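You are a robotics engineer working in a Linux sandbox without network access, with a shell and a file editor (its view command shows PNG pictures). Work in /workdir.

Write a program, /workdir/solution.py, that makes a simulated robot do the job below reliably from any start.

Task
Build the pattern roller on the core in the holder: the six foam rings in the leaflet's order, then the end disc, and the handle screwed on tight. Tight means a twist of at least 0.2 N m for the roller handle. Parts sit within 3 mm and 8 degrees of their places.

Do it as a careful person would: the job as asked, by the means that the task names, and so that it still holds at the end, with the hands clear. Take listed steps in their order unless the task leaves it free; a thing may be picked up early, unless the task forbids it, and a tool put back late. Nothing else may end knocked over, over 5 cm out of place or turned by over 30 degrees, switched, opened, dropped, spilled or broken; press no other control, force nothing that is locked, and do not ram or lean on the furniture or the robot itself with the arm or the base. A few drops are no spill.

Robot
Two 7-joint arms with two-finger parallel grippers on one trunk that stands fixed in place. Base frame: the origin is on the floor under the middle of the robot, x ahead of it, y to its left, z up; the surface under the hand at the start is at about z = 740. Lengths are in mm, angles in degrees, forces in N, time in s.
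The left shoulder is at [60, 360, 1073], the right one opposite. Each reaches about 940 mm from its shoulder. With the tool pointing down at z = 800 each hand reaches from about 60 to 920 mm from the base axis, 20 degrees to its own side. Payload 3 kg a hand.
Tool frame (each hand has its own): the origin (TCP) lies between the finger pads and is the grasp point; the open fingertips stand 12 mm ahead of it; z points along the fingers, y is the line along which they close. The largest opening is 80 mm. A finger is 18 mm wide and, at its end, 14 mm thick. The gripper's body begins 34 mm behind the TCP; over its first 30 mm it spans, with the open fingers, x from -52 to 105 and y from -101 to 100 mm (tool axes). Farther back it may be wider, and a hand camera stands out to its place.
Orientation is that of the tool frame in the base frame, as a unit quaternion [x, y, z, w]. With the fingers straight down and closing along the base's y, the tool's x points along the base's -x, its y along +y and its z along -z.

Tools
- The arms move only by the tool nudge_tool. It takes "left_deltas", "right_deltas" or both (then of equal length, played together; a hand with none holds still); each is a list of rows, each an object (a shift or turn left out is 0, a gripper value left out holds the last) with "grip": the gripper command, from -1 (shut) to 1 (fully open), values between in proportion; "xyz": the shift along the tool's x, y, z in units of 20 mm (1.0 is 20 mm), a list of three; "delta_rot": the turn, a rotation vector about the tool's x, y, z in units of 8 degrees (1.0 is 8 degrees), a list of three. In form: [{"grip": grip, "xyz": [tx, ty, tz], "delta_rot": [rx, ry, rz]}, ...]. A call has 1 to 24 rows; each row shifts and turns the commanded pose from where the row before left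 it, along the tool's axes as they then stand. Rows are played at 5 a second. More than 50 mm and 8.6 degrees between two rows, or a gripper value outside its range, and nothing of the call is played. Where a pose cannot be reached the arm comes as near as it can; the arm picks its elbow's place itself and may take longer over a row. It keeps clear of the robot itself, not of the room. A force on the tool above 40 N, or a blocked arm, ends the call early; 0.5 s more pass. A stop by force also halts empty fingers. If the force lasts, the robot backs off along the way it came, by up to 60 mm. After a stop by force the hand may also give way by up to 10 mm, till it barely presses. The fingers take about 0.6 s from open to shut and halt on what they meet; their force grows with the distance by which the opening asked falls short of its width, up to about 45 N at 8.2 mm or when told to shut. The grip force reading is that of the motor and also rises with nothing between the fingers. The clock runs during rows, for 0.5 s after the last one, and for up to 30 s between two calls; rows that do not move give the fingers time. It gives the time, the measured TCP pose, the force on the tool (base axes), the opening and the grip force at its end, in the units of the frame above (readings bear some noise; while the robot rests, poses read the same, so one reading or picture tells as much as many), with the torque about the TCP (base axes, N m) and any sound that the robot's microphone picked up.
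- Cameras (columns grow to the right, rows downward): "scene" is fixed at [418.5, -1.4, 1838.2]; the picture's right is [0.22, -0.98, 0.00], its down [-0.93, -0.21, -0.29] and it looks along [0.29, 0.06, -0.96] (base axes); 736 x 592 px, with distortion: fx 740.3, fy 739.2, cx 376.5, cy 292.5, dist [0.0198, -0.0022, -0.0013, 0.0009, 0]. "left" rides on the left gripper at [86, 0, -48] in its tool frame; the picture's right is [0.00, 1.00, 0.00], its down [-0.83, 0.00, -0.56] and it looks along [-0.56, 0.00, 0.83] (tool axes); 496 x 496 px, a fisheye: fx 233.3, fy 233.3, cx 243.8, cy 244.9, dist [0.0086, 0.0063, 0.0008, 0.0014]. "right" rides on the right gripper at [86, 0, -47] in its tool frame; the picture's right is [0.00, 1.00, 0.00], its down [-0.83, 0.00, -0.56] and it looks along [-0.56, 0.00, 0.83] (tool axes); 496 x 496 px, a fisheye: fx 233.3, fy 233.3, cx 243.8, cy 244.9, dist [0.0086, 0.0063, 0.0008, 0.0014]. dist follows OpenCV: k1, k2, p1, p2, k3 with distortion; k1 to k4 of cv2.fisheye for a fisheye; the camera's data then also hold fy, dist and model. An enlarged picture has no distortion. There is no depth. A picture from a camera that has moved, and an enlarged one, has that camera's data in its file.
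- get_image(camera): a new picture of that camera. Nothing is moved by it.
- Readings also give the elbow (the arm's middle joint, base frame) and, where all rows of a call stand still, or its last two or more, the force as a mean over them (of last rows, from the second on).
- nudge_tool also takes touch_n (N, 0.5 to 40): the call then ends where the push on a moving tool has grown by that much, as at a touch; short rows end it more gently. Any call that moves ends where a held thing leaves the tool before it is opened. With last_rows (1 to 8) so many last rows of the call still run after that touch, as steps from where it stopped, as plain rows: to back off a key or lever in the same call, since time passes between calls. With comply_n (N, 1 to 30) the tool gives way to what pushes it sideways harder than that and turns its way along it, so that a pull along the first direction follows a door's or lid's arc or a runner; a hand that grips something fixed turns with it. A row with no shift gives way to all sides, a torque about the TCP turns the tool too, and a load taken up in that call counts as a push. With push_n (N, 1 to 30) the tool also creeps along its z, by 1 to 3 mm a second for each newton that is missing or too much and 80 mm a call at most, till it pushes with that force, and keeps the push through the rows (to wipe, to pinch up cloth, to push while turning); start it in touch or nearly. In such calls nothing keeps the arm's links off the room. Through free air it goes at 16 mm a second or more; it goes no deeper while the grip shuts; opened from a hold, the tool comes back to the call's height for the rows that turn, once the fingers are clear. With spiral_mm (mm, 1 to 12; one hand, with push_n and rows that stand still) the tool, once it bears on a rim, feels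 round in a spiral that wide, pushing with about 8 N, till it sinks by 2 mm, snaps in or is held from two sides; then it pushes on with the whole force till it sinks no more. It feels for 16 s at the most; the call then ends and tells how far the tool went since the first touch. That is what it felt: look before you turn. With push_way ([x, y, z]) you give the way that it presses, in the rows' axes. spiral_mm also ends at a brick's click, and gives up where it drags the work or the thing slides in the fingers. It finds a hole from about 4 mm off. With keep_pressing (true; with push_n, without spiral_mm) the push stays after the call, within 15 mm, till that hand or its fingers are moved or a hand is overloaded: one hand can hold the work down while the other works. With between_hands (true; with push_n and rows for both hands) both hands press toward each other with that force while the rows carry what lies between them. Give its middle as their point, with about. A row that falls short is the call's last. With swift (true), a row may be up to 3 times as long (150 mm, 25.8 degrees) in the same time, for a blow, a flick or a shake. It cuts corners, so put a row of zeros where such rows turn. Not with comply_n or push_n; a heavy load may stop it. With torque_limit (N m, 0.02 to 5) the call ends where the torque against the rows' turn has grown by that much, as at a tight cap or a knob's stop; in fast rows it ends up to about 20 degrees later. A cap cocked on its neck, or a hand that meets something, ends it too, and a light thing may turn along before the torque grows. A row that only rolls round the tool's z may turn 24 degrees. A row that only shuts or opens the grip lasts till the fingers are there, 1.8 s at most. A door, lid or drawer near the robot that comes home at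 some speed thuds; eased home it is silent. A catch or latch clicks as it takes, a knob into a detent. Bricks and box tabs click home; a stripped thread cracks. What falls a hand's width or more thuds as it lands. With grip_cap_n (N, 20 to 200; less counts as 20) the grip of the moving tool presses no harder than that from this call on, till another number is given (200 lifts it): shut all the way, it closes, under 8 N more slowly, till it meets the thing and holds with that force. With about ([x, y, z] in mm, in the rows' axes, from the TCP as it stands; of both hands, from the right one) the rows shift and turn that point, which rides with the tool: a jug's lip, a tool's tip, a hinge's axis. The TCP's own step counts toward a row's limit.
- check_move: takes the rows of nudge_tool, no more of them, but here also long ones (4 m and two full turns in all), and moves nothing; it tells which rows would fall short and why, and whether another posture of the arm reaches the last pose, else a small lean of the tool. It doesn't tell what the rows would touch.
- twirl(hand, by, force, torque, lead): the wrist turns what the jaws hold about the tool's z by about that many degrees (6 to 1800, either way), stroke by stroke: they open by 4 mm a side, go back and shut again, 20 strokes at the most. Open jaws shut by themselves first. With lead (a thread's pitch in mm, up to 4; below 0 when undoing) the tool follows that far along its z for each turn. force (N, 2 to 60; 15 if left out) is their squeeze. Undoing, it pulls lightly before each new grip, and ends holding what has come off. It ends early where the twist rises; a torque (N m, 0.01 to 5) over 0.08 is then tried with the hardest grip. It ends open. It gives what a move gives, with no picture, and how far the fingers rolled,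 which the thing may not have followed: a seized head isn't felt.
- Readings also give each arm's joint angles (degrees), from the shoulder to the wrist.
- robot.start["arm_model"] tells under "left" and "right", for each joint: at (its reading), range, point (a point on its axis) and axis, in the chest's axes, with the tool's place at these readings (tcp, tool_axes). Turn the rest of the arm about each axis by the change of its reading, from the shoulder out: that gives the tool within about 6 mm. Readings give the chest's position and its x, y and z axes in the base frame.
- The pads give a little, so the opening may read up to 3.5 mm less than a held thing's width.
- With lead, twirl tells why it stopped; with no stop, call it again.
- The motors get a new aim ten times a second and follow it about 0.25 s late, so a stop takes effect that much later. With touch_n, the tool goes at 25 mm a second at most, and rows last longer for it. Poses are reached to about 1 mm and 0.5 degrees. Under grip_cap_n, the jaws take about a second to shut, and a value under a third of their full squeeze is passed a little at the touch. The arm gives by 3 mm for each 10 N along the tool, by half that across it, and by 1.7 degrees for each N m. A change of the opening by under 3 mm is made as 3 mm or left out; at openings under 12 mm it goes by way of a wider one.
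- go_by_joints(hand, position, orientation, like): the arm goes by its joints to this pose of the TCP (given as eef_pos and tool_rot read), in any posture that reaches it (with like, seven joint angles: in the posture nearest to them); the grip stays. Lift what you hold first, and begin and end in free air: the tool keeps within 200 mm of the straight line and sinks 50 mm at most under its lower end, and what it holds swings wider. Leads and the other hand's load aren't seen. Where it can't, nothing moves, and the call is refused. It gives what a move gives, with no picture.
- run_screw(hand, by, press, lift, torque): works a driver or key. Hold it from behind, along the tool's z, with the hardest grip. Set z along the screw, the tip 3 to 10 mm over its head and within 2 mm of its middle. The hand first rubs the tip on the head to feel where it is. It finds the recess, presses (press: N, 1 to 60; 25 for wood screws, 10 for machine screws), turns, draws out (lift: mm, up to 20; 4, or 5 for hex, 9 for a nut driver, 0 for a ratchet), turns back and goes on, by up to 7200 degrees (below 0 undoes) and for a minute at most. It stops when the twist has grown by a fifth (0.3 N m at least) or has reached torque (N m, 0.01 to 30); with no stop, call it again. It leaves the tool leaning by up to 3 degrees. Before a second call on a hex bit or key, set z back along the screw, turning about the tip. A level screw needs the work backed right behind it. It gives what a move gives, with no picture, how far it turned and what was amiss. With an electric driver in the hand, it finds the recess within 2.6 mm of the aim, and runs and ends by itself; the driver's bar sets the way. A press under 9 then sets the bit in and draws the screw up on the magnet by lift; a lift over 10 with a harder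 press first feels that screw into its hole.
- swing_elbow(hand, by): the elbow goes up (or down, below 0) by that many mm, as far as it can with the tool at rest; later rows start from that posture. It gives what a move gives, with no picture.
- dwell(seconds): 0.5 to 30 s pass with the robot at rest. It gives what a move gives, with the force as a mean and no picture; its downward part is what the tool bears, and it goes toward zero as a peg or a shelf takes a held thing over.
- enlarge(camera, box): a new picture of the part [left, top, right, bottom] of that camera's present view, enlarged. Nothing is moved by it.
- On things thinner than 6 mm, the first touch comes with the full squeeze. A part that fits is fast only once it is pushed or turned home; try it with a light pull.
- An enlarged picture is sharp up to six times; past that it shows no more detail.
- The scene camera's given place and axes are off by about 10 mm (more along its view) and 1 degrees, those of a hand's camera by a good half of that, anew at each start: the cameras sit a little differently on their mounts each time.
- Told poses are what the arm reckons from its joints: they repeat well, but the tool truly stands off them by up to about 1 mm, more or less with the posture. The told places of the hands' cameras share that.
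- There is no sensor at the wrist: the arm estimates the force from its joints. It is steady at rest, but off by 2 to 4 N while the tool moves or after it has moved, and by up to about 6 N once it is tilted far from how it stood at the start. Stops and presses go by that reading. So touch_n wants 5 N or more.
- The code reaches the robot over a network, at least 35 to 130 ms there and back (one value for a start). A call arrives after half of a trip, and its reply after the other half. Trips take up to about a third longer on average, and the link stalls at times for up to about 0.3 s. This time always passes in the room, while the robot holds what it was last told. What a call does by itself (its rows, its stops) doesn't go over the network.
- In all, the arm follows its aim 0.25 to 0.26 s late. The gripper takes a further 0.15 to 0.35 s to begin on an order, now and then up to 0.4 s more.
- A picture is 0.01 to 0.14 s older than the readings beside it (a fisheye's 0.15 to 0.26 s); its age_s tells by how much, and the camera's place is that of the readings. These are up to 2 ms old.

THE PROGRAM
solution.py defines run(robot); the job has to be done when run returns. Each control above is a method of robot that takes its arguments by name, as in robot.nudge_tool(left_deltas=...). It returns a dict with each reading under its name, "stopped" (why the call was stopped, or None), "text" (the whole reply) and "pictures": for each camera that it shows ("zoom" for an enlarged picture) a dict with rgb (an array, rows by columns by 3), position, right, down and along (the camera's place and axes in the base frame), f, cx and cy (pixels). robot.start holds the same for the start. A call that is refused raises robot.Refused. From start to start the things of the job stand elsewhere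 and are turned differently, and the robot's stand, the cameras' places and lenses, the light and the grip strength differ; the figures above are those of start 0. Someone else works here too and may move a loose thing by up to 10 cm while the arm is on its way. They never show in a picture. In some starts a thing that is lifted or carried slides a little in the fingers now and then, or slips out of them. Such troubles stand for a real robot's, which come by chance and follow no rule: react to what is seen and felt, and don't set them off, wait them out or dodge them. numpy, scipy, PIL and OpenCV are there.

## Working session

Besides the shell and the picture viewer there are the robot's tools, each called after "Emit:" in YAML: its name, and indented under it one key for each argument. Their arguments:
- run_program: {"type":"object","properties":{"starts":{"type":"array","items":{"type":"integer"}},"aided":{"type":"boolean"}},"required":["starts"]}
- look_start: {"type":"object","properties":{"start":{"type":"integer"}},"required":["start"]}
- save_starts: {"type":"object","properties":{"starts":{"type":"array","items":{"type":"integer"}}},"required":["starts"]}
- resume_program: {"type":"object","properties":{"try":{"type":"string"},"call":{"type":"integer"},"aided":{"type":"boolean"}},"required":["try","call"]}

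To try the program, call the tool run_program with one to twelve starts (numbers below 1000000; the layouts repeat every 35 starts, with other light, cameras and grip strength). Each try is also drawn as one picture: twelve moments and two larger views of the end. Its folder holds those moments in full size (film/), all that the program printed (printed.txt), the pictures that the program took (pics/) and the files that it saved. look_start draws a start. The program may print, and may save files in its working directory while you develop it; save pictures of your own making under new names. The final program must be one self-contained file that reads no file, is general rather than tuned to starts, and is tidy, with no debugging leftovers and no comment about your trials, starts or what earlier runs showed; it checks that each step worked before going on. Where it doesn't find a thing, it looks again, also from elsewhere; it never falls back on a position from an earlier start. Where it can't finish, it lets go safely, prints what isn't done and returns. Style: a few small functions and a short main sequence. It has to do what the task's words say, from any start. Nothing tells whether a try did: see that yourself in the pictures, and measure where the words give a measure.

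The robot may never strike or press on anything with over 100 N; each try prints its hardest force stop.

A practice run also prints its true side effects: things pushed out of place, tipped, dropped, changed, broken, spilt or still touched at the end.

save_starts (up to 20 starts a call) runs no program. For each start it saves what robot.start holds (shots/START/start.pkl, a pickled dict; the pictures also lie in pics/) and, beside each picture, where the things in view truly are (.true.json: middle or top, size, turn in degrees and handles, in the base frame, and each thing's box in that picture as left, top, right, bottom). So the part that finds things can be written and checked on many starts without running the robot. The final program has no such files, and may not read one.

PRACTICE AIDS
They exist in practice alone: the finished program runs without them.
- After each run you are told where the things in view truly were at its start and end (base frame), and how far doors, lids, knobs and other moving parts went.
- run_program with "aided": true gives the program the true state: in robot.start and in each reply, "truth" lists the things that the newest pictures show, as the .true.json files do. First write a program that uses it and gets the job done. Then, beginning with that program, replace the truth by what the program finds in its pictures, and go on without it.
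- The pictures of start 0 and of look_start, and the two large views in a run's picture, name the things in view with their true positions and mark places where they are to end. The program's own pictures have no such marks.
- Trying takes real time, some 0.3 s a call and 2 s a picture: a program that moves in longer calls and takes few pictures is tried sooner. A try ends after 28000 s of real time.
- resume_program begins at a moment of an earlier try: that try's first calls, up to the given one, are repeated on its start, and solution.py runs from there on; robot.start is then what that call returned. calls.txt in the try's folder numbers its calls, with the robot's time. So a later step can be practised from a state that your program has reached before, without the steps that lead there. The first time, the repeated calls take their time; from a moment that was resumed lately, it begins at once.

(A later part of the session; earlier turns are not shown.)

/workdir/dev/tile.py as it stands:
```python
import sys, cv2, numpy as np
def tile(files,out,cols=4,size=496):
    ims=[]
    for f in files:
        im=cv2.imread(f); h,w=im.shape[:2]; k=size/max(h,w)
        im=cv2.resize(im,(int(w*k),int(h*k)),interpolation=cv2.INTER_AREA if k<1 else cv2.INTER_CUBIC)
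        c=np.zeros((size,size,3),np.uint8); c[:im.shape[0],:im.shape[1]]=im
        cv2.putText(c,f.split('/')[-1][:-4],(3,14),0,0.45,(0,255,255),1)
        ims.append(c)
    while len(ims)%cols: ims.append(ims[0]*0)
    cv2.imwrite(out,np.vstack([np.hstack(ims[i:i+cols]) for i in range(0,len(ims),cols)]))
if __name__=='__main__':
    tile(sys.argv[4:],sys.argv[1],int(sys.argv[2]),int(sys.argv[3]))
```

```bash
cd /workdir; cat > dev/m1.py <<'E'
import numpy as np, cv2, pickle
from scipy.spatial.transform import Rotation as Rot
UP = np.array([0., 0., 1.])
TABLE=740.; TRAVEL=1045.
SHOULDER={'left':np.array([60.,360.,1073.]),'right':np.array([60.,-360.,1073.])}
def axes(yaw, pitch=0.):
    return Rot.from_euler('ZY', [yaw, pitch + 180], degrees=True).as_matrix()
def unit(v): return v/np.linalg.norm(v)
class Arm:
    def __init__(s, robot, side):
        s.robot, s.side, s.reading = robot, side, robot.start
        s.p, s.R = s.measured()
        s.pose = np.r_[s.p, 0, 0]
    def read(s,name): return s.reading[f'{s.side}_{name}']
    def measured(s):
        return np.array(s.read('eef_pos'),float), Rot.from_quat(s.read('tool_rot')).as_matrix()
    def rows(s, poses, step):
        rows, p, R, a = [], s.p, s.R, np.r_[s.p, s.pose[3:]]
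        for b in poses:
            n = int(np.ceil(max(np.linalg.norm(b[:3]-a[:3])/step, np.hypot(*(b-a)[3:])/7.5, 1)))
            for q in np.linspace(a, b, n+1)[1:]:
                Q = axes(*q[3:])
                rows.append({'xyz': (R.T@(q[:3]-p)/20).tolist(), 'delta_rot': (Rot.from_matrix(R.T@Q).as_rotvec(degrees=True)/8).tolist()})
                p, R = q[:3], Q
            a = b
        return rows
    def move(s, *poses, step=45, **opt):
        poses=[np.array(p,float) for p in poses]
        rows = s.rows(poses, step)
        for i in range(0,len(rows),24):
            s.reading = s.robot.nudge_tool(**{s.side+'_deltas': rows[i:i+24]}, **opt)
            if s.reading['stopped']: break
        s.pose = poses[-1]
        p,R = s.measured()
        s.p, s.R = s.pose[:3], axes(*s.pose[3:])
        e, a = p-s.p, np.degrees(Rot.from_matrix(R.T@s.R).magnitude())
        print(s.side[0],'mv',s.pose.round(1).tolist(),'err',e.round(1).tolist(),'%.2f'%a,'F',s.read('contact_force'),'gap',s.read('finger_gap'),'t',s.reading['clock'],s.reading['stopped'] or '', s.extra())
        if s.reading['stopped'] or np.linalg.norm(e)>2.5 or a>1.5:
            s.p,s.R=p,R
            return False
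        return True
    def extra(s):
        return [l for l in s.reading['text'].split('\n') if not l.startswith(('left','right','chest','clock'))] or ''
    def jaws(s, gap, **opt):
        s.reading = s.robot.nudge_tool(**{s.side+'_deltas':[{'grip':gap/40-1}]},**opt)
        print(s.side[0],'jaws',gap,'->',s.read('finger_gap'),s.read('gripper_force'),'F',s.read('contact_force'),s.extra())
def project(pic,P):
    P=np.atleast_2d(P)-pic['position']
    c=np.stack([P@pic['right'],P@pic['down'],P@pic['along']],-1)
    m=pic.get('model')
    if m=='fisheye':
        r=np.hypot(c[:,0],c[:,1])+1e-9; t=np.arctan2(r,c[:,2]); k=pic['dist']
        td=t*(1+k[0]*t**2+k[1]*t**4+k[2]*t**6+k[3]*t**8)
        x,y=c[:,0]*td/r,c[:,1]*td/r
    else:
        x,y=c[:,0]/c[:,2],c[:,1]/c[:,2]
    return np.stack([pic['f']*x+pic['cx'],pic.get('fy',pic['f'])*y+pic['cy']],-1)
def look(arm,P,half):
    r=arm.robot.get_image(camera=arm.side); pic=r['pictures'][arm.side]
    u,v=project(pic,np.array(P,float))[0]
    arm.robot.enlarge(camera=arm.side,box=[int(max(0,u-half)),int(max(0,v-half)),int(min(495,u+half)),int(min(495,v+half))])
    return r
def tr(r,name):
    for t in r['truth']:
        if name in t['name']: return t
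def show(r,name):
    t=tr(r,name); print('   TRUE',name,t and (t['centre'],t['yaw'],t['tilt']))
E
cat dev/m1.py > solution.py; cat >> solution.py <<'E'
def run(robot):
    L=Arm(robot,'left'); R=Arm(robot,'right')
    L.move([450,400,1130,0,0])
    c=np.array([867,-19,749.]); h=np.degrees(np.arctan2(341,807))
    for yaw,g in ((h,-30),(h+180,40)):
        Rg=axes(yaw,g)
        p=c-Rg@[0,0,3]+UP*(9*np.cos(np.radians(g))+9*abs(np.sin(np.radians(g)))+2-9)
        R.move([600,-130,1045,yaw,0])
        R.move([p[0]-30,p[1]-12,1045,yaw,g])
        R.move([*p[:2],820,yaw,g]); print(R.read('joint angles'),R.read('elbow'))
        R.move([*p[:2],p[2]+25,yaw,g],step=10); print(R.read('joint angles'),R.read('elbow'))
        look(R,c,90)
        if g<0:
            R.move([p[0]-30,p[1]-12,1045,yaw,g]); R.move([600,-130,1045,yaw,0])
    R.move([*p,yaw,g],step=10,touch_n=8); print(R.read('joint angles'),R.read('elbow'))
    R.jaws(45)
    show(look(R,c,90),'barred')
    R.move([*p[:2],820,yaw,g],step=20)
    show(look(R,R.p,90),'barred')
    R.move([p[0]-30,p[1]-12,1045,yaw,g])
    r=look(R,R.p,90); show(r,'barred')
    hold=Rg.T@(c-p)
    y2=yaw-17   # ring yaw -73 -> -90
    q=np.array([710,50,975])-axes(y2,g)@hold
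    R.move([*q[:2],1045,y2,g])
    R.move([*q,y2,g],step=20)
    show(look(R,R.p,90),'barred')
    R.move([*(q-UP*52),y2,g],step=5,touch_n=10)
    show(look(R,R.p,90),'barred')
    R.jaws(80)
    R.move([*q[:2],1045,y2,g])
    show(look(R,[710,50,850],90),'barred')
E
```

```text
(no output)
```

Emit:
run_program:
  starts: [26]
  aided: true

```text
start 26: the program ran to its end; ended at 38 s after 36 calls; force stops 0; side effects: none; picture: runs/007_start26/film.png
truly, at the start (base frame, mm): dotted foam ring middle [702.0, -43.0, 749.0], turned 155.0 degrees; barred foam ring middle [867.0, -19.0, 749.0], turned -73.0 degrees; starred foam ring middle [790.0, 142.0, 749.0], turned 45.0 degrees; chequered foam ring middle [728.0, 268.0, 749.0], turned -148.0 degrees; speckled foam ring middle [577.0, 107.0, 749.0], turned 71.0 degrees; diamond foam ring middle [611.0, -262.0, 749.0], turned 14.0 degrees; end disc middle [672.0, -179.0, 745.0], turned -9.0 degrees; roller handle middle [821.0, -100.0, 753.0], turned 177.0 degrees; roller core middle [710.0, 50.0, 852.0], turned -90.0 degrees
truly, at the end (base frame, mm): dotted foam ring middle [702.0, -43.0, 749.0], turned 155.0 degrees; barred foam ring middle [710.0, 50.0, 837.0], turned -90.0 degrees; starred foam ring middle [790.0, 142.0, 749.0], turned 45.0 degrees; chequered foam ring middle [728.0, 268.0, 749.0], turned -148.0 degrees; speckled foam ring middle [577.0, 107.0, 749.0], turned 71.0 degrees; diamond foam ring middle [611.0, -262.0, 749.0], turned 14.0 degrees; end disc middle [672.0, -179.0, 745.0], turned -9.0 degrees; roller handle middle [821.0, -100.0, 753.0], turned 177.0 degrees; roller core middle [710.0, 50.0, 852.0], turned -90.0 degrees; pattern roller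 leaflet middle [1009.0, 244.0, 873.0], turned -91.0 degrees
9.9 t 1.4  
r mv [600.0, -130.0, 1045.0, 22.9, 0.0] err [-1.2, 0.1, 0.4] 0.38 F [0.2, -1.0, 0.2] gap 79.9 t 2.8  
r mv [835.6, -31.6, 1045.0, 22.9, -30.0] err [-0.7, 0.5, -0.8] 0.27 F [0.4, 0.1, -0.9] gap 79.9 t 4.7  
r mv [865.6, -19.6, 820.0, 22.9, -30.0] err [-0.9, 0.6, -1.1] 0.36 F [-0.3, -0.3, 0.5] gap 79.9 t 6.6  
[20.1, 72.3, 5.2, 50.2, -7.5, 27.8, 3.2] [364.1, -241.1, 1091.3]
r mv [865.6, -19.6, 781.9, 22.9, -30.0] err [-0.9, -0.4, -0.9] 0.36 F [0.4, -1.4, 1.9] gap 79.9 t 8.0  
[20.4, 79.0, 5.1, 43.6, -7.3, 27.7, 2.7] [362.8, -240.0, 1052.9]
r mv [835.6, -31.6, 1045.0, 22.9, -30.0] err [-0.9, -0.0, -1.6] 0.27 F [1.8, -0.2, -1.0] gap 79.9 t 9.8  
r mv [600.0, -130.0, 1045.0, 22.9, 0.0] err [-0.8, -0.1, -0.5] 0.24 F [1.3, 0.7, -0.8] gap 79.9 t 11.6  
r mv [600.0, -130.0, 1045.0, 202.9, 0.0] err [-0.5, 0.4, 0.0] 0.20 F [1.5, 1.2, -1.0] gap 79.9 t 17.0  
r mv [835.2, -31.8, 1045.0, 202.9, 40.0] err [-1.0, 0.3, -0.1] 0.39 F [-0.3, -0.1, 0.0] gap 79.9 t 19.0  
r mv [865.2, -19.8, 820.0, 202.9, 40.0] err [-0.9, -0.1, -0.6] 0.33 F [1.5, 0.6, 0.3] gap 79.9 t 20.9  
[16.4, 70.6, 8.9, 59.0, -21.5, 11.6, -167.2] [368.1, -256.0, 1101.2]
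r mv [865.2, -19.8, 782.0, 202.9, 40.0] err [-0.8, 0.2, -0.3] 0.19 F [0.0, -1.3, 0.2] gap 79.9 t 22.3  
[16.9, 76.9, 8.9, 52.9, -21.7, 11.2, -167.5] [368.9, -253.0, 1065.2]
r mv [865.2, -19.8, 757.0, 202.9, 40.0] err [-0.2, -0.4, -0.2] 0.19 F [0.3, -0.5, 2.0] gap 79.9 t 24.0  
[17.1, 81.9, 9.3, 47.4, -21.5, 11.7, -168.4] [366.0, -252.0, 1037.0]
r jaws 45 -> 52.4 22.1 F [0.5, -0.6, 2.0] 
   TRUE barred ([867.0, -19.0, 749.0], -73.0, 0)
r mv [865.2, -19.8, 820.0, 202.9, 40.0] err [-1.1, 0.3, -0.9] 0.33 F [0.3, -0.6, -0.8] gap 52.4 t 27.3  
   TRUE barred ([866.0, -19.0, 812.0], -73.0, 0)
r mv [835.2, -31.8, 1045.0, 202.9, 40.0] err [-0.8, 0.2, -0.3] 0.19 F [1.1, -0.7, -0.6] gap 52.4 t 29.4  
   TRUE barred ([837.0, -31.0, 1037.0], -73.0, 0)
r mv [708.1, 49.8, 1045.0, 185.9, 40.0] err [-0.6, 0.1, -0.4] 0.24 F [0.6, -1.2, -1.2] gap 52.4 t 31.0  
r mv [708.1, 49.8, 983.0, 185.9, 40.0] err [-0.8, 0.1, -0.5] 0.28 F [0.7, -0.8, -1.1] gap 52.4 t 32.4  
   TRUE barred ([710.0, 49.0, 975.0], -90.0, 0)
r mv [708.1, 49.8, 931.0, 185.9, 40.0] err [-0.3, -0.1, -0.1] 0.23 F [0.5, 0.4, 1.6] gap 52.4 t 35.2  
   TRUE barred ([710.0, 49.0, 923.0], -90.0, 0)
r jaws 80 -> 79.9 0.0 F [0.6, 0.4, 1.6] 
r mv [708.1, 49.8, 1045.0, 185.9, 40.0] err [-0.2, -0.3, -0.9] 0.19 F [0.3, 0.0, 1.1] gap 79.9 t 37.7  
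   TRUE barred ([710.0, 50.0, 837.0], -90.0, 0)
```

```bash
cd /workdir; cat > dev/p1.py <<'E'
from scipy.spatial.distance import cdist
def spheres(radius, origin, *edges):
    points = np.array([origin], float)
    for edge in np.array(edges, float):
        steps = np.linspace(0, 1, 2 + int(np.linalg.norm(edge) / radius))
        points = (points[:, None] + steps[:, None] * edge).reshape(-1, 3)
    return np.c_[points, np.full(len(points), radius)]
def placed(balls, origin, R):
    return np.c_[balls[:, :3] @ R.T + origin, balls[:, 3]]
HAND = np.vstack([spheres(23, (0,-82,-54), (0,164,0), (0,0,-36)), spheres(21, (-36,0,-57), (0,0,-14)),
                  spheres(22, (94,0,-65), (-64,0,-28)), spheres(48, (0,0,-128), (0,0,-125)),
                  spheres(27, (-18,-67,-130), (36,0,0), (0,134,0))])
def arm_shape(side, pose):
    R, S = axes(*pose[3:]), SHOULDER[side]
    top = pose[:3] - 207*R[:,2]
    level = unit((top - S)*[1,1,0]); ahead = level - .35*UP
    wrist = top - 88*unit(ahead - ahead@R[:,2]*R[:,2])
    span = np.linalg.norm(wrist-S); line=(wrist-S)/span
    along = min((span**2+327**2-393**2)/(2*span),327)
    elbow = S+along*line+np.sqrt(327**2-along**2)*unit(UP-line[2]*line)
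    inward = np.cross(level,UP)*np.sign(S[1])
    twist = (pose[3]-np.degrees(np.arctan2(level[1],level[0])))*np.sign(S[1])
    balls=np.vstack([placed(HAND,pose[:3],R), spheres(57,wrist,75*inward), spheres(57,wrist+60*inward,elbow-wrist-60*inward)])
    return balls, min(714-span, twist+200, 110-twist)
def room(side, pose, gap, obstacles):
    least=25
    fingers=np.vstack([spheres(9,(0,s*(gap/2+7),5),(0,s*12,-36)) for s in (-1,1)])
    for z in np.linspace(pose[2],TRAVEL,4):
        q=np.r_[pose[:2],z,pose[3:]]
        balls,slack=arm_shape(side,q)
        least=min(least,3*slack,(balls[:,2]-balls[:,3]).min()-TABLE+8)
        if least<0: break
        balls=np.vstack([balls,placed(fingers,q[:3],axes(*q[3:]))])
        least=min(least,(cdist(balls[:,:3],obstacles[:,:3])-balls[:,3:]-obstacles[:,3]).min())
    return least
def turn(yaw): return Rot.from_euler('z',yaw,degrees=True).as_matrix()
CORE=np.vstack([spheres(27,(0,0,800),(0,0,135)),spheres(35,(0,0,745),(0,0,25)),spheres(8,(-34,-44,742),(68,0,0),(0,88,0))])
LEAFLET=np.vstack([spheres(20,(12,-200,745),(128,0,250),(0,400,0))])
def hand_pose(centre,yaw,pitch,hold): return np.r_[centre-axes(yaw,pitch)@hold,yaw,pitch]
def hold_for(height,pitch,along=0):
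    a=np.radians(pitch)
    rise=max(9*np.cos(a)+9*abs(np.sin(a))+2-height/2,0)
    return np.array([0,0,3.])+axes(0,pitch).T@[along,0,-rise]
E
cat dev/m1.py dev/p1.py > dev/aid.py; cat >> dev/aid.py <<'E'
NAMES=['dotted','barred','starred','chequered','speckled','diamond','end disc']
W={}
def upd(r):
    for t in r['truth']: W[t['name']]=t
def get(n): return [t for k,t in W.items() if n in k][0]
def obstacles(skip):
    o=[placed(CORE,np.array([*get('core')['centre'][:2],0]),turn(get('core')['yaw']+90))]
    for k,t in W.items():
        if 'leaflet' in k: o.append(placed(LEAFLET,np.array([*t['centre'][:2],0])-turn(t['yaw']+90)@[96,0,0],turn(t['yaw']+90)))
        elif skip not in k and 'core' not in k and t['centre'][2]<770: o.append([[*t['centre'][:2],745,36 if 'handle' in k else 28]])
    return np.vstack(o)
HOME={'left':[450,400,1130,-20,0],'right':[450,-400,1130,20,0]}
def above(q,z=TRAVEL): return np.r_[q[:2],z,q[3:]]
def stack(arms,n):
    t=get(n); h=t['size'][2]; c=np.array(t['centre']); ob=obstacles(n); core=np.array([*get('core')['centre'][:2],927 if h>12 else 941.])
    best=(-99,)
    for side in arms:
        for g in (0,-15,-28,15,28,40):
            hold=hold_for(h,g)
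            for yaw in range(-195,240,15):
                q=hand_pose(c,yaw,g,hold); r=room(side,q,70,ob)
                s=r-abs(g)*.2-abs(yaw)*.02
                if r<0 or s<best[0]: continue
                for y2 in (yaw-t['yaw'])%90+np.arange(-270,271,90):
                    q2=hand_pose(core,y2,g,hold); r2=room(side,q2,70,ob[len(CORE):])
                    s=min(r,r2)-abs(g)*.2-abs(yaw)*.02-abs(y2-yaw)*.005
                    if s>best[0]: best=(s,side,q,q2,r,r2)
    print(n,best)
    _,side,q,q2,_,_=best; a=arms[side]
    a.move(above(q),above(q,q[2]+70)); a.jaws(70)
    show(look(a,c,60),n)
    a.move(q,step=20,touch_n=10); a.jaws(40)
    show(look(a,c,85),n)
    a.move(above(q),above(q2),above(q2,q2[2]+975-core[2]))
    show(look(a,a.p,85),n)
    a.move(q2,step=5,touch_n=10); a.jaws(70)
    a.move(above(q2)); show(look(a,[*core[:2],880],60),n)
    a.move(HOME[side]); upd(a.robot.get_image(camera=side))
def first(robot):
    arms={s:Arm(robot,s) for s in SHOULDER}; upd(robot.start)
    for s,a in arms.items():
        a.move(HOME[s]); upd(look(a,a.p,130))
    for n in NAMES: stack(arms,n)
    return arms
E
cat dev/aid.py > solution.py; cat >> solution.py <<'E'
def run(robot):
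    first(robot)
E
```

```text
(no output)
```

Emit:
run_program:
  starts: [1]
  aided: true

```text
start 1: the program crashed; ended at 152 s after 127 calls; force stops 0; side effects: pr disc is still touched; picture: runs/008_start1/film.png
truly, at the start (base frame, mm): dotted foam ring middle [663.0, -240.0, 749.0], turned -162.0 degrees; barred foam ring middle [574.0, 182.0, 749.0], turned 122.0 degrees; starred foam ring middle [625.0, 18.0, 749.0], turned 79.0 degrees; chequered foam ring middle [797.0, 31.0, 749.0], turned -48.0 degrees; speckled foam ring middle [748.0, 474.0, 749.0], turned 23.0 degrees; diamond foam ring middle [605.0, -152.0, 749.0], turned 151.0 degrees; end disc middle [736.0, 150.0, 745.0], turned -134.0 degrees; roller handle middle [676.0, 386.0, 753.0], turned 79.0 degrees; roller core middle [660.0, 100.0, 852.0], turned -90.0 degrees
truly, at the end (base frame, mm): dotted foam ring middle [660.0, 100.0, 837.0], turned -180.0 degrees; barred foam ring middle [660.0, 100.0, 855.0], turned 90.0 degrees; starred foam ring middle [660.0, 100.0, 873.0], turned 90.0 degrees; chequered foam ring middle [660.0, 100.0, 891.0], turned -89.0 degrees; speckled foam ring middle [660.0, 100.0, 909.0], turned 1.0 degrees; diamond foam ring middle [660.0, 100.0, 927.0], turned 180.0 degrees; end disc middle [721.0, 142.0, 1032.0], turned -156.0 degrees; roller handle middle [676.0, 386.0, 753.0], turned 79.0 degrees; roller core middle [660.0, 100.0, 852.0], turned -90.0 degrees; pattern roller leaflet middle [974.0, 406.0, 873.0], turned -93.0 degrees
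0.4, -0.5] gap 69.9 t 123.4  
l jaws 40 -> 52.1 29.3 F [-0.7, -0.2, -0.8] 
   TRUE diamond ([605.0, -151.0, 749.0], 151.0, 0)
l mv [660.0, 100.0, 980.0, 29.0, 0.0] err [0.0, 1.0, -0.1] 0.26 F [-1.0, -1.3, -1.9] gap 52.1 t 128.6  
   TRUE diamond ([660.0, 101.0, 975.0], 180.0, 0)
l mv [660.0, 100.0, 932.0, 29.0, 0.0] err [0.2, 0.3, 0.2] 0.26 F [0.9, -2.5, 0.8] gap 52.1 t 131.5  
l jaws 70 -> 70.2 0.1 F [0.8, -2.2, 0.1] 
l mv [660.0, 100.0, 1045.0, 29.0, 0.0] err [0.1, 0.5, -0.1] 0.12 F [-0.8, -1.5, -0.5] gap 70.2 t 133.9  
   TRUE diamond ([660.0, 100.0, 927.0], 180.0, 0)
l mv [450.0, 400.0, 1130.0, -20.0, 0.0] err [0.4, 0.7, -0.6] 0.43 F [0.6, -1.3, 0.3] gap 70.2 t 136.6  
end disc (np.float64(1.742112918077178), 'left', array([736.96418141, 151.6700112 , 756.9776218 ,  60.        ,
        40.        ]), array([660.46651319,  98.12891779, 952.9776218 , -76.        ,
        40.        ]), np.float64(11.622112918077178), 25)
l mv [737.0, 151.7, 827.0, 60.0, 40.0] err [0.7, 0.8, -0.7] 0.10 F [-2.5, -0.2, 1.5] gap 70.2 t 141.0  
l jaws 70 -> 70.2 0.0 F [-1.1, 0.3, 1.4] 
   TRUE end disc ([736.0, 150.0, 745.0], -134.0, 0)
l mv [737.0, 151.7, 757.0, 60.0, 40.0] err [0.2, 0.5, -0.4] 0.28 F [-0.4, -0.5, -0.2] gap 70.2 t 145.4  
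l jaws 40 -> 45.9 17.0 F [-0.5, -0.4, -0.1] 
   TRUE end disc ([736.0, 150.0, 745.0], -134.0, 0)
l mv [660.5, 98.1, 987.0, -76.0, 40.0] err [62.5, 45.7, 56.8] 113.72 F [-1.1, -0.9, 0.8] gap 45.9 t 151.4  
   TRUE end disc ([721.0, 142.0, 1032.0], -156.0, 0)
Traceback (most recent call last):
  File "solution.py", line 156, in run
    first(robot)
    ~~~~~^^^^^^^
  File "solution.py", line 153, in first
    for n in NAMES: stack(arms,n)
                    ~~~~~^^^^^^^^
  File "solution.py", line 146, in stack
    a.move(q2,step=5,touch_n=10); a.jaws(70)
    ~~~~~~^^^^^^^^^^^^^^^^^^^^^^
  File "solution.py", line 31, in move
    s.reading = s.robot.nudge_tool(**{s.side+'_deltas': rows[i:i+24]}, **opt)
                ~~~~~~~~~~~~~~~~~~^^^^^^^^^^^^^^^^^^^^^^^^^^^^^^^^^^^^^^^^^^^
Refused: row 1 steps farther than a row can; nothing moved
```

```bash
cd /workdir; tail -9 runs/008_start1/calls.txt; grep -A1 -E "^(dotted|barred|starred|chequered|speckled|diamond) " runs/008_start1/printed.txt | cut -c1-200; cat dev/aid.py > solution.py; cat >> solution.py <<'E'
def run(robot):
    a=Arm(robot,'left'); a.pose=np.array([737,151.7,757,60,40.])
    q2=np.array([660.5,98.1,953,-76,40])
    rows=a.rows([above(a.pose),above(q2)],45); print(len(rows))
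    print(robot.check_move(left_deltas=rows[:24])['text'])
    r=robot.nudge_tool(left_deltas=rows[:24]); print(r['stopped']); print(r['text'])
E
```

```text
118 142.0 s enlarge
119 145.4 s nudge_tool
120 147.3 s nudge_tool
121 147.4 s get_image
122 147.5 s enlarge
123 150.5 s nudge_tool
124 151.4 s nudge_tool
125 151.5 s get_image
126 151.6 s enlarge
dotted (np.float64(24.91), 'right', array([ 663., -240.,  754.,    0.,    0.]), array([660., 100., 932., -18.,   0.]), 25, 25)
r mv [663.0, -240.0, 824.0, 0.0, 0.0] err [-0.3, 0.7, -0.4] 0.26 F [-0.2, 0.1, -1.3] gap 79.9 t 7.3  
--
barred (np.float64(24.54), 'left', array([574., 182., 754., -15.,   0.]), array([660., 100., 932., -47.,   0.]), 25, 25)
l mv [574.0, 182.0, 824.0, -15.0, 0.0] err [0.3, -0.6, 0.0] 0.26 F [-1.2, 0.1, 0.7] gap 79.9 t 29.6  
--
starred (np.float64(17.86942056132001), 'left', array([624.61177143,  17.3275684 , 755.92048132,  60.        ,
       -15.        ]), array([659.74721028,  99.26584536, 933.92048132,  71.        ,
--
chequered (np.float64(9.071881813336734), 'right', array([796.29579266,  29.7802771 , 756.82061518,  60.        ,
       -28.        ]), array([658.66051803,  99.56477593, 934.82061518,  18.        ,
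--
speckled (np.float64(24.885), 'left', array([748., 474., 754.,   0.,   0.]), array([660., 100., 932., -23.,   0.]), 25, 25)
l mv [748.0, 474.0, 824.0, 0.0, 0.0] err [0.4, 1.0, 2.2] 0.16 F [-0.5, 0.1, 1.4] gap 69.9 t 95.6  
--
diamond (np.float64(24.855), 'left', array([ 605., -152.,  754.,    0.,    0.]), array([660., 100., 932.,  29.,   0.]), 25, 25)
l mv [605.0, -152.0, 824.0, 0.0, 0.0] err [0.1, 0.5, -0.3] 0.20 F [-1.0, 0.1, -1.1] gap 69.9 t 118.9  
```

Emit:
resume_program:
  try: "runs/008_start1"
  call: 122
  aided: true

```text
start 1: the program ran to its end; ended at 151 s after 2 calls; force stops 0; side effects: pr disc is still touched; picture: runs/009_start1/film.png
truly, at the start (base frame, mm): dotted foam ring middle [663.0, -240.0, 749.0], turned -162.0 degrees; barred foam ring middle [574.0, 182.0, 749.0], turned 122.0 degrees; starred foam ring middle [625.0, 18.0, 749.0], turned 79.0 degrees; chequered foam ring middle [797.0, 31.0, 749.0], turned -48.0 degrees; speckled foam ring middle [748.0, 474.0, 749.0], turned 23.0 degrees; diamond foam ring middle [605.0, -152.0, 749.0], turned 151.0 degrees; end disc middle [736.0, 150.0, 745.0], turned -134.0 degrees; roller handle middle [676.0, 386.0, 753.0], turned 79.0 degrees; roller core middle [660.0, 100.0, 852.0], turned -90.0 degrees
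truly, at the end (base frame, mm): dotted foam ring middle [660.0, 100.0, 837.0], turned -180.0 degrees; barred foam ring middle [660.0, 100.0, 855.0], turned 90.0 degrees; starred foam ring middle [660.0, 100.0, 873.0], turned 90.0 degrees; chequered foam ring middle [660.0, 100.0, 891.0], turned -89.0 degrees; speckled foam ring middle [660.0, 100.0, 909.0], turned 1.0 degrees; diamond foam ring middle [660.0, 100.0, 927.0], turned 180.0 degrees; end disc middle [722.0, 142.0, 1033.0], turned -155.0 degrees; roller handle middle [676.0, 386.0, 753.0], turned 79.0 degrees; roller core middle [660.0, 100.0, 852.0], turned -90.0 degrees; pattern roller leaflet middle [974.0, 406.0, 873.0], turned -93.0 degrees
26
left hand would fall short: row 11, 12, 13, 14, 15, 16, 17, 18, 19, 20, 21, 22, 23, 24 (row 11: the arm is stretched; short by 4.0 mm and 7.0 degrees; another posture of the arm reaches the last pose)
None
clock: 150.6
left_eef_pos: [723.8, 143.0, 1044.9]
left_tool_rot: [-0.311, 0.887, -0.112, -0.324]
left_contact_force: [-0.6, -1.5, -0.8]
left_ft_torque: [0.14, 0.02, 0.05]
left_finger_gap: 45.9
left_gripper_force: 17.1
left_joint angles: [9.4, 62.8, -4.0, 25.9, 35.2, 117.7, 54.6]
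left_elbow: [375.1, 314.0, 1144.0]
left hand out of reach, approached as far as the arm can: row 11 (row 11: the arm is stretched; short by 4.0 mm and 7.0 degrees)
right_eef_pos: [448.8, -399.8, 1130.0]
right_tool_rot: [-0.174, 0.985, 0.0, 0.0]
right_contact_force: [0.9, -0.9, 0.7]
right_ft_torque: [0.06, 0.14, -0.04]
right_finger_gap: 70.2
right_gripper_force: 0.1
right_joint angles: [41.4, -39.8, -38.7, 138.4, -24.4, 76.0, -3.9]
right_elbow: [-21.2, -500.0, 1356.9]
left joints allow a turn about the tool's z of: [270.0, -60.0]
chest position: [-0.0, 0.1, 1073.1]
chest axes: [[1.0, 0.0, 0.0], [0.0, 1.0, -0.0001], [0.0, 0.0001, 1.0]]
```

```bash
cd /workdir; cat >> dev/aid.py <<'E'
def travel(a,q,z=None):
    p0=np.r_[a.p[:2],max(a.p[2],TRAVEL),a.pose[3:]]; p1=above(q,max(q[2],TRAVEL))
    n=int(np.ceil(max(np.linalg.norm((p1-p0)[:3])/44,np.hypot(*(p1-p0)[3:])/7.4,1)))
    way=np.linspace(p0,p1,n+1)
    for w in way[1:-1]:
        for _ in range(40):
            if arm_shape(a.side,w)[1]>0: break
            w[:2]+=5*unit(SHOULDER[a.side][:2]-w[:2])
    return a.move(*way,q)
E
cat dev/aid.py > solution.py; cat >> solution.py <<'E'
def run(robot):
    a=Arm(robot,'left'); a.pose=np.array([737,151.7,757,60,40.])
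    q2=np.array([660.5,98.1,953,-76,40])
    travel(a,above(q2,987)); show(look(a,a.p,85),'disc')
    a.move(q2,step=5,touch_n=10); show(look(a,a.p,85),'disc'); a.jaws(70)
    a.move(above(q2)); show(look(a,[660,100,940],60),'disc')
    # handle
    c=np.array([676,386,753.]); yaw=79-180; g=-22
    hold=hold_for(26,g,along=-20)
    q=hand_pose(c,yaw,g,hold); print(hold,q)
    travel(a,above(q,q[2]+70)); a.jaws(50); show(look(a,c,80),'handle')
    a.move(q,step=20,touch_n=10); show(look(a,c,100),'handle'); a.jaws(0)
    show(look(a,c,100),'handle')
    q2=hand_pose(np.array([520,330,775.]),0,g+90,hold); print(q2, arm_shape('left',q2)[1])
    travel(a,above(q2,q2[2]+20)); show(look(a,a.p,100),'handle'); print(a.read('joint angles'))
    a.robot.get_image(camera='scene')
    a.move(above(q2,q2[2]-3),step=3,touch_n=6); show(look(a,a.p,100),'handle')
    a.robot.get_image(camera='scene')
    a.jaws(60); show(look(a,a.p,100),'handle')
    a.move(above(q2,900),step=30); show(look(a,[520,330,775],60),'handle')
    travel(a,np.array([520,330,870.,0,0])); show(look(a,[520,330,775],70),'handle')
E
```

```text
(no output)
```

Emit:
resume_program:
  try: "runs/008_start1"
  call: 122
  aided: true

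```text
start 1: the program ran to its end; ended at 188 s after 39 calls; force stops 0; side effects: none; picture: runs/010_start1/film.png
truly, at the start (base frame, mm): dotted foam ring middle [663.0, -240.0, 749.0], turned -162.0 degrees; barred foam ring middle [574.0, 182.0, 749.0], turned 122.0 degrees; starred foam ring middle [625.0, 18.0, 749.0], turned 79.0 degrees; chequered foam ring middle [797.0, 31.0, 749.0], turned -48.0 degrees; speckled foam ring middle [748.0, 474.0, 749.0], turned 23.0 degrees; diamond foam ring middle [605.0, -152.0, 749.0], turned 151.0 degrees; end disc middle [736.0, 150.0, 745.0], turned -134.0 degrees; roller handle middle [676.0, 386.0, 753.0], turned 79.0 degrees; roller core middle [660.0, 100.0, 852.0], turned -90.0 degrees
truly, at the end (base frame, mm): dotted foam ring middle [660.0, 100.0, 837.0], turned -180.0 degrees; barred foam ring middle [660.0, 100.0, 855.0], turned 90.0 degrees; starred foam ring middle [660.0, 100.0, 873.0], turned 90.0 degrees; chequered foam ring middle [660.0, 100.0, 891.0], turned -89.0 degrees; speckled foam ring middle [660.0, 100.0, 909.0], turned 1.0 degrees; diamond foam ring middle [660.0, 100.0, 927.0], turned 180.0 degrees; end disc middle [660.0, 100.0, 941.0], turned 92.0 degrees; roller handle middle [519.0, 330.0, 775.0], turned -1.0 degrees; roller core middle [660.0, 100.0, 852.0], turned -90.0 degrees
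l mv [660.5, 98.1, 987.0, -76.0, 40.0] err [0.8, -0.7, 0.9] 0.34 F [-3.2, -0.1, 0.9] gap 45.9 t 154.4  
   TRUE disc ([661.0, 101.0, 976.0], 92.0, 0)
l mv [660.5, 98.1, 953.0, -76.0, 40.0] err [0.8, -0.6, 1.0] 0.25 F [-1.2, -1.7, 1.4] gap 45.9 t 156.7  
   TRUE disc ([661.0, 101.0, 942.0], 92.0, 0)
l jaws 70 -> 69.9 0.0 F [-1.2, -1.5, 1.4] 
l mv [660.5, 98.1, 1045.0, -76.0, 40.0] err [0.9, -0.9, 0.1] 0.20 F [-1.2, 0.3, 1.4] gap 69.9 t 159.3  
   TRUE disc ([660.0, 100.0, 941.0], 92.0, 0)
[18.81193813  0.         -3.8281625 ] [ 672.39825502  367.47062838  756.4976656  -101.          -22.        ]
l mv [672.4, 367.5, 826.5, -101.0, -22.0] err [0.2, 0.0, 1.8] 0.23 F [-0.9, -0.7, 2.7] gap 69.9 t 163.4  
l jaws 50 -> 50.0 0.1 F [-2.0, -0.3, 1.0] 
   TRUE handle ([676.0, 386.0, 753.0], 79.0, 90)
l mv [672.4, 367.5, 756.5, -101.0, -22.0] err [0.8, 0.0, 1.4] 0.28 F [0.1, 0.7, 0.7] gap 50.0 t 168.0  
   TRUE handle ([676.0, 386.0, 753.0], 79.0, 90)
l jaws 0 -> 29.4 29.1 F [0.1, 0.7, 0.7] 
   TRUE handle ([677.0, 386.0, 753.0], 154.0, 90)
[523.4976656  330.         756.12381978   0.          68.        ] 71.29596113497553
l mv [523.5, 330.0, 776.1, 0.0, 68.0] err [1.2, -0.5, 1.7] 0.16 F [-0.4, -0.1, -0.6] gap 29.4 t 178.0  
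   TRUE handle ([520.0, 330.0, 796.0], -1.0, 0)
[10.5, 58.1, -10.1, 81.5, 8.5, 109.4, -3.3]
l mv [523.5, 330.0, 753.1, 0.0, 68.0] err [0.8, -0.5, 18.1] 0.16 F [-0.2, 0.2, 0.6] gap 29.4 t 179.8 stopped in row 4 (left hand): the force on the tool changed by as much as was asked; the commanded pose now lies on the row's line, as far along as the tool got ["stopped in row 4 (left hand): the force on the tool changed by as much as was asked; the commanded pose now lies on the row's line, as far along as the tool got"]
   TRUE handle ([520.0, 330.0, 790.0], -1.0, 0)
l jaws 60 -> 60.2 0.2 F [0.1, 0.3, 0.9] 
   TRUE handle ([520.0, 330.0, 775.0], -1.0, 1)
l mv [523.5, 330.0, 900.0, 0.0, 68.0] err [0.3, 0.0, 0.2] 0.17 F [0.0, -0.5, -0.4] gap 60.2 t 183.2  
   TRUE handle ([519.0, 330.0, 775.0], -1.0, 0)
l mv [520.0, 330.0, 870.0, 0.0, 0.0] err [-0.8, 0.3, 0.5] 0.26 F [-1.9, -0.3, 2.4] gap 60.2 t 187.7  
   TRUE handle ([519.0, 330.0, 775.0], -1.0, 0)
```

```bash
cd /workdir; ls runs/010_start1/pics | grep png | tr '\n' ' '; python3 dev/tile.py tmp/a.png 4 440 $(ls runs/010_start1/pics/*zoom.png | tail -11) $(ls runs/010_start1/pics/*scene.png | tail -1)
```

```text
146_zoom.png 149_left.png 150_zoom.png 153_left.png 154_zoom.png 157_left.png 158_zoom.png 161_left.png 162_zoom.png 165_left.png 166_zoom.png 168_left.png 169_zoom.png 173_left.png 174_zoom.png 175_scene.png 177_left.png 178_zoom.png 179_scene.png 181_left.png 182_zoom.png 184_left.png 185_zoom.png 187_left.png 188_zoom.png 
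```

View /workdir/tmp/a.png

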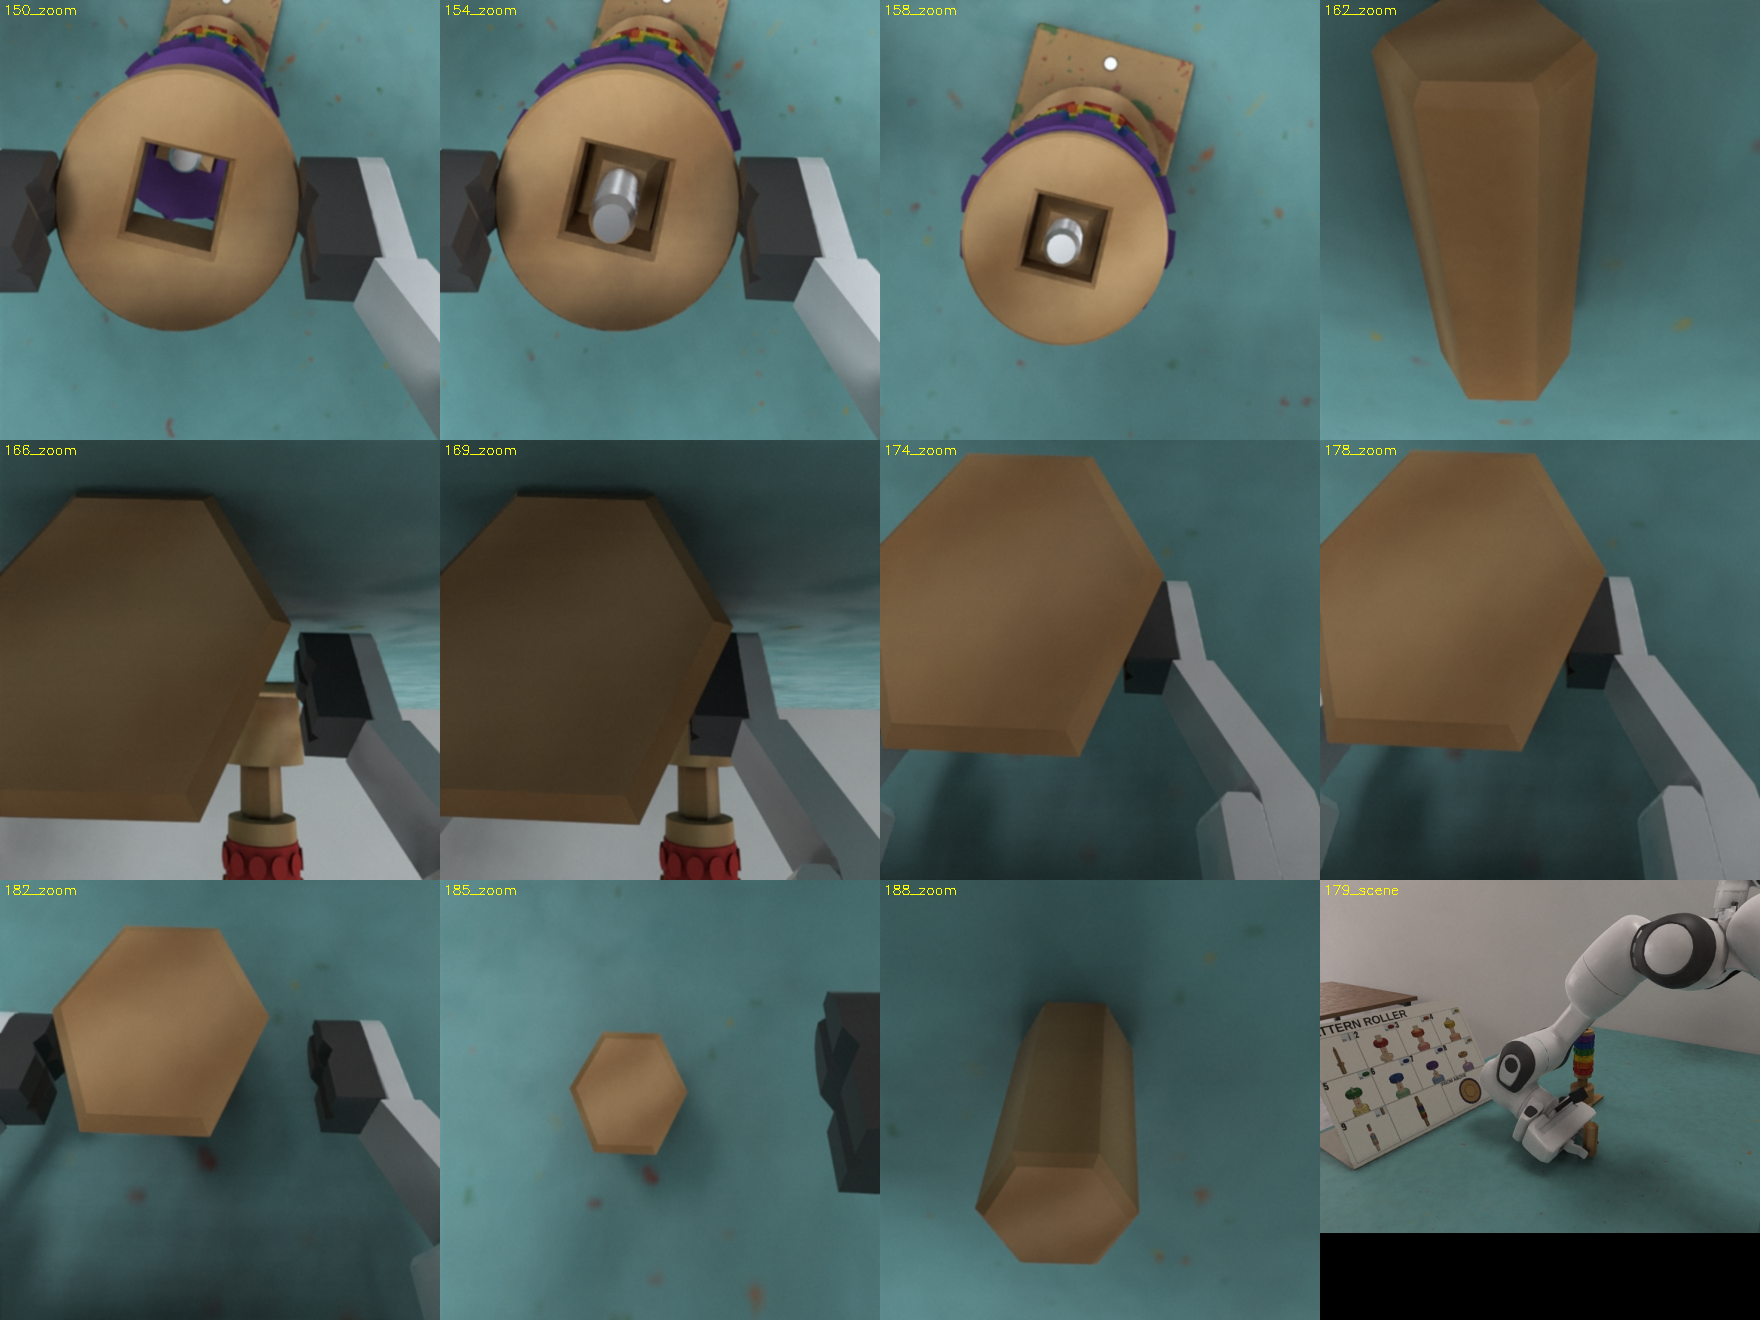

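```bash
cd /workdir; tail -2 runs/010_start1/calls.txt; cat dev/aid.py > solution.py; cat >> solution.py <<'E'
def rep(a,r,tag):
    a.reading=r
    print(tag,a.read('eef_pos'),a.read('tool_rot'),'F',a.read('contact_force'),'T',a.read('ft_torque'),'gap',a.read('finger_gap'),'q7',a.read('joint angles')[6],'t',r['clock'],[l for l in r['text'].split('\n') if not l.startswith(('left_','right','chest','clock','left joints'))])
    t=tr(robot_.get_image(camera='left'),'handle'); print('   ',t and (t['centre'],t['yaw'],t['tilt']))
def run(robot):
    global robot_; robot_=robot
    a=Arm(robot,'left'); a.pose=np.array([520,330,870,0,0.])
    a.move([519,330,802,0,0],step=20,touch_n=10); a.jaws(0)
    show(look(a,[519,330,785],110),'handle')
    travel(a,np.array([660,100,1030.,80,0]))
    show(look(a,[660,100,990],110),'handle')
    a.move([660,100,1012,80,0],step=2,touch_n=5)
    show(look(a,[660,100,990],110),'handle')
    for i in range(3):
        r=robot.nudge_tool(left_deltas=[{'delta_rot':[0,0,1.5]}]*7,push_n=8,torque_limit=0.15) if i<2 else robot.nudge_tool(left_deltas=[{'delta_rot':[0,0,1.5]}]*7,push_n=8)
        rep(a,r,'roll')
    look(a,[660,100,990],110)
    for i in range(3):
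        r=robot.twirl(hand='left',by=1800,force=20,torque=0.35,lead=1.5); rep(a,r,'twirl')
    look(a,[660,100,990],110)
E
```

```text
160 187.8 s get_image
161 187.9 s enlarge
```

Emit:
resume_program:
  try: "runs/010_start1"
  call: 161
  aided: true

```text
start 1: the program crashed; ended at 185 s after 1 calls; force stops 1, the hardest at 44 N; side effects: none; picture: runs/011_start1/film.png
truly, at the start (base frame, mm): dotted foam ring middle [663.0, -240.0, 749.0], turned -162.0 degrees; barred foam ring middle [574.0, 182.0, 749.0], turned 122.0 degrees; starred foam ring middle [625.0, 18.0, 749.0], turned 79.0 degrees; chequered foam ring middle [797.0, 31.0, 749.0], turned -48.0 degrees; speckled foam ring middle [748.0, 474.0, 749.0], turned 23.0 degrees; diamond foam ring middle [605.0, -152.0, 749.0], turned 151.0 degrees; end disc middle [736.0, 150.0, 745.0], turned -134.0 degrees; roller handle middle [676.0, 386.0, 753.0], turned 79.0 degrees; roller core middle [660.0, 100.0, 852.0], turned -90.0 degrees
truly, at the end (base frame, mm): dotted foam ring middle [660.0, 100.0, 837.0], turned 180.0 degrees; barred foam ring middle [660.0, 100.0, 855.0], turned 90.0 degrees; starred foam ring middle [660.0, 100.0, 873.0], turned 89.0 degrees; chequered foam ring middle [660.0, 100.0, 891.0], turned -88.0 degrees; speckled foam ring middle [660.0, 100.0, 909.0], turned 0.0 degrees; diamond foam ring middle [660.0, 100.0, 927.0], turned 179.0 degrees; end disc middle [660.0, 100.0, 941.0], turned 89.0 degrees; roller handle middle [679.0, 358.0, 753.0], turned 80.0 degrees; roller core middle [660.0, 100.0, 852.0], turned -90.0 degrees; pattern roller leaflet middle [974.0, 406.0, 873.0], turned -93.0 degrees
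Traceback (most recent call last):
  File "solution.py", line 171, in run
    a.move([519,330,802,0,0],step=20,touch_n=10); a.jaws(0)
    ~~~~~~^^^^^^^^^^^^^^^^^^^^^^^^^^^^^^^^^^^^^^
  File "solution.py", line 31, in move
    s.reading = s.robot.nudge_tool(**{s.side+'_deltas': rows[i:i+24]}, **opt)
                ~~~~~~~~~~~~~~~~~~^^^^^^^^^^^^^^^^^^^^^^^^^^^^^^^^^^^^^^^^^^^
Refused: row 1 steps farther than a row can; nothing moved
```

```bash
cd /workdir; cat runs/011_start1/printed.txt | head; sed -n '120,161p' runs/011_start1/calls.txt | tr '\n' ';'; echo; sed -n '120,161p' runs/010_start1/calls.txt | tr '\n' ';'; ls runs/011_start1/film runs/011_start1/pics
```

```text
Traceback (most recent call last):
  File "solution.py", line 171, in run
    a.move([519,330,802,0,0],step=20,touch_n=10); a.jaws(0)
    ~~~~~~^^^^^^^^^^^^^^^^^^^^^^^^^^^^^^^^^^^^^^
  File "solution.py", line 31, in move
    s.reading = s.robot.nudge_tool(**{s.side+'_deltas': rows[i:i+24]}, **opt)
120 147.3 s nudge_tool;121 147.4 s get_image;122 147.5 s enlarge;123 153.1 s nudge_tool;124 154.5 s nudge_tool;125 154.6 s get_image;126 154.7 s enlarge;127 156.8 s nudge_tool;128 156.8 s get_image;129 157.0 s enlarge;130 158.2 s nudge_tool;131 159.6 s nudge_tool;132 159.7 s get_image;133 159.9 s enlarge;134 163.8 s nudge_tool;135 165.1 s nudge_tool;136 165.2 s get_image;137 165.3 s enlarge;138 168.7 s nudge_tool;139 168.8 s get_image;140 168.9 s enlarge;141 170.8 s nudge_tool;142 170.9 s get_image;143 171.1 s enlarge;144 172.5 s nudge_tool;145 175.4 s nudge_tool;146 175.6 s get_image;147 175.7 s enlarge;148 175.8 s get_image;149 177.0 s nudge_tool;150 177.2 s get_image;151 177.3 s enlarge;152 177.4 s get_image;153 178.6 s nudge_tool;154 178.7 s get_image;155 178.8 s enlarge;156 180.4 s nudge_tool;157 180.6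 s get_image;158 180.7 s enlarge;159 184.9 s nudge_tool;160 185.0 s get_image;161 185.1 s enlarge;
120 147.3 s nudge_tool;121 147.4 s get_image;122 147.5 s enlarge;123 153.0 s nudge_tool;124 154.4 s nudge_tool;125 154.5 s get_image;126 154.6 s enlarge;127 156.7 s nudge_tool;128 156.8 s get_image;129 156.9 s enlarge;130 158.1 s nudge_tool;131 159.3 s nudge_tool;132 159.4 s get_image;133 159.6 s enlarge;134 163.4 s nudge_tool;135 164.4 s nudge_tool;136 164.5 s get_image;137 164.6 s enlarge;138 168.0 s nudge_tool;139 168.2 s get_image;140 168.3 s enlarge;141 170.0 s nudge_tool;142 170.1 s get_image;143 170.2 s enlarge;144 175.8 s nudge_tool;145 178.0 s nudge_tool;146 178.1 s get_image;147 178.2 s enlarge;148 178.3 s get_image;149 179.8 s nudge_tool;150 179.9 s get_image;151 180.0 s enlarge;152 180.1 s get_image;153 181.3 s nudge_tool;154 181.4 s get_image;155 181.6 s enlarge;156 183.2 s nudge_tool;157 183.3 s get_image;158 183.4 s enlarge;159 187.7 s nudge_tool;160 187.8 s get_image;161 187.9 s enlarge;runs/011_start1/film:
00_147s.png
01_147s.png
02_157s.png
03_157s.png
04_165s.png
05_165s.png
06_175s.png
07_175s.png
08_185s.png
09_185s.png
10_185s.png
11_185s.png

runs/011_start1/pics:
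190_zoom.json
190_zoom.png
```

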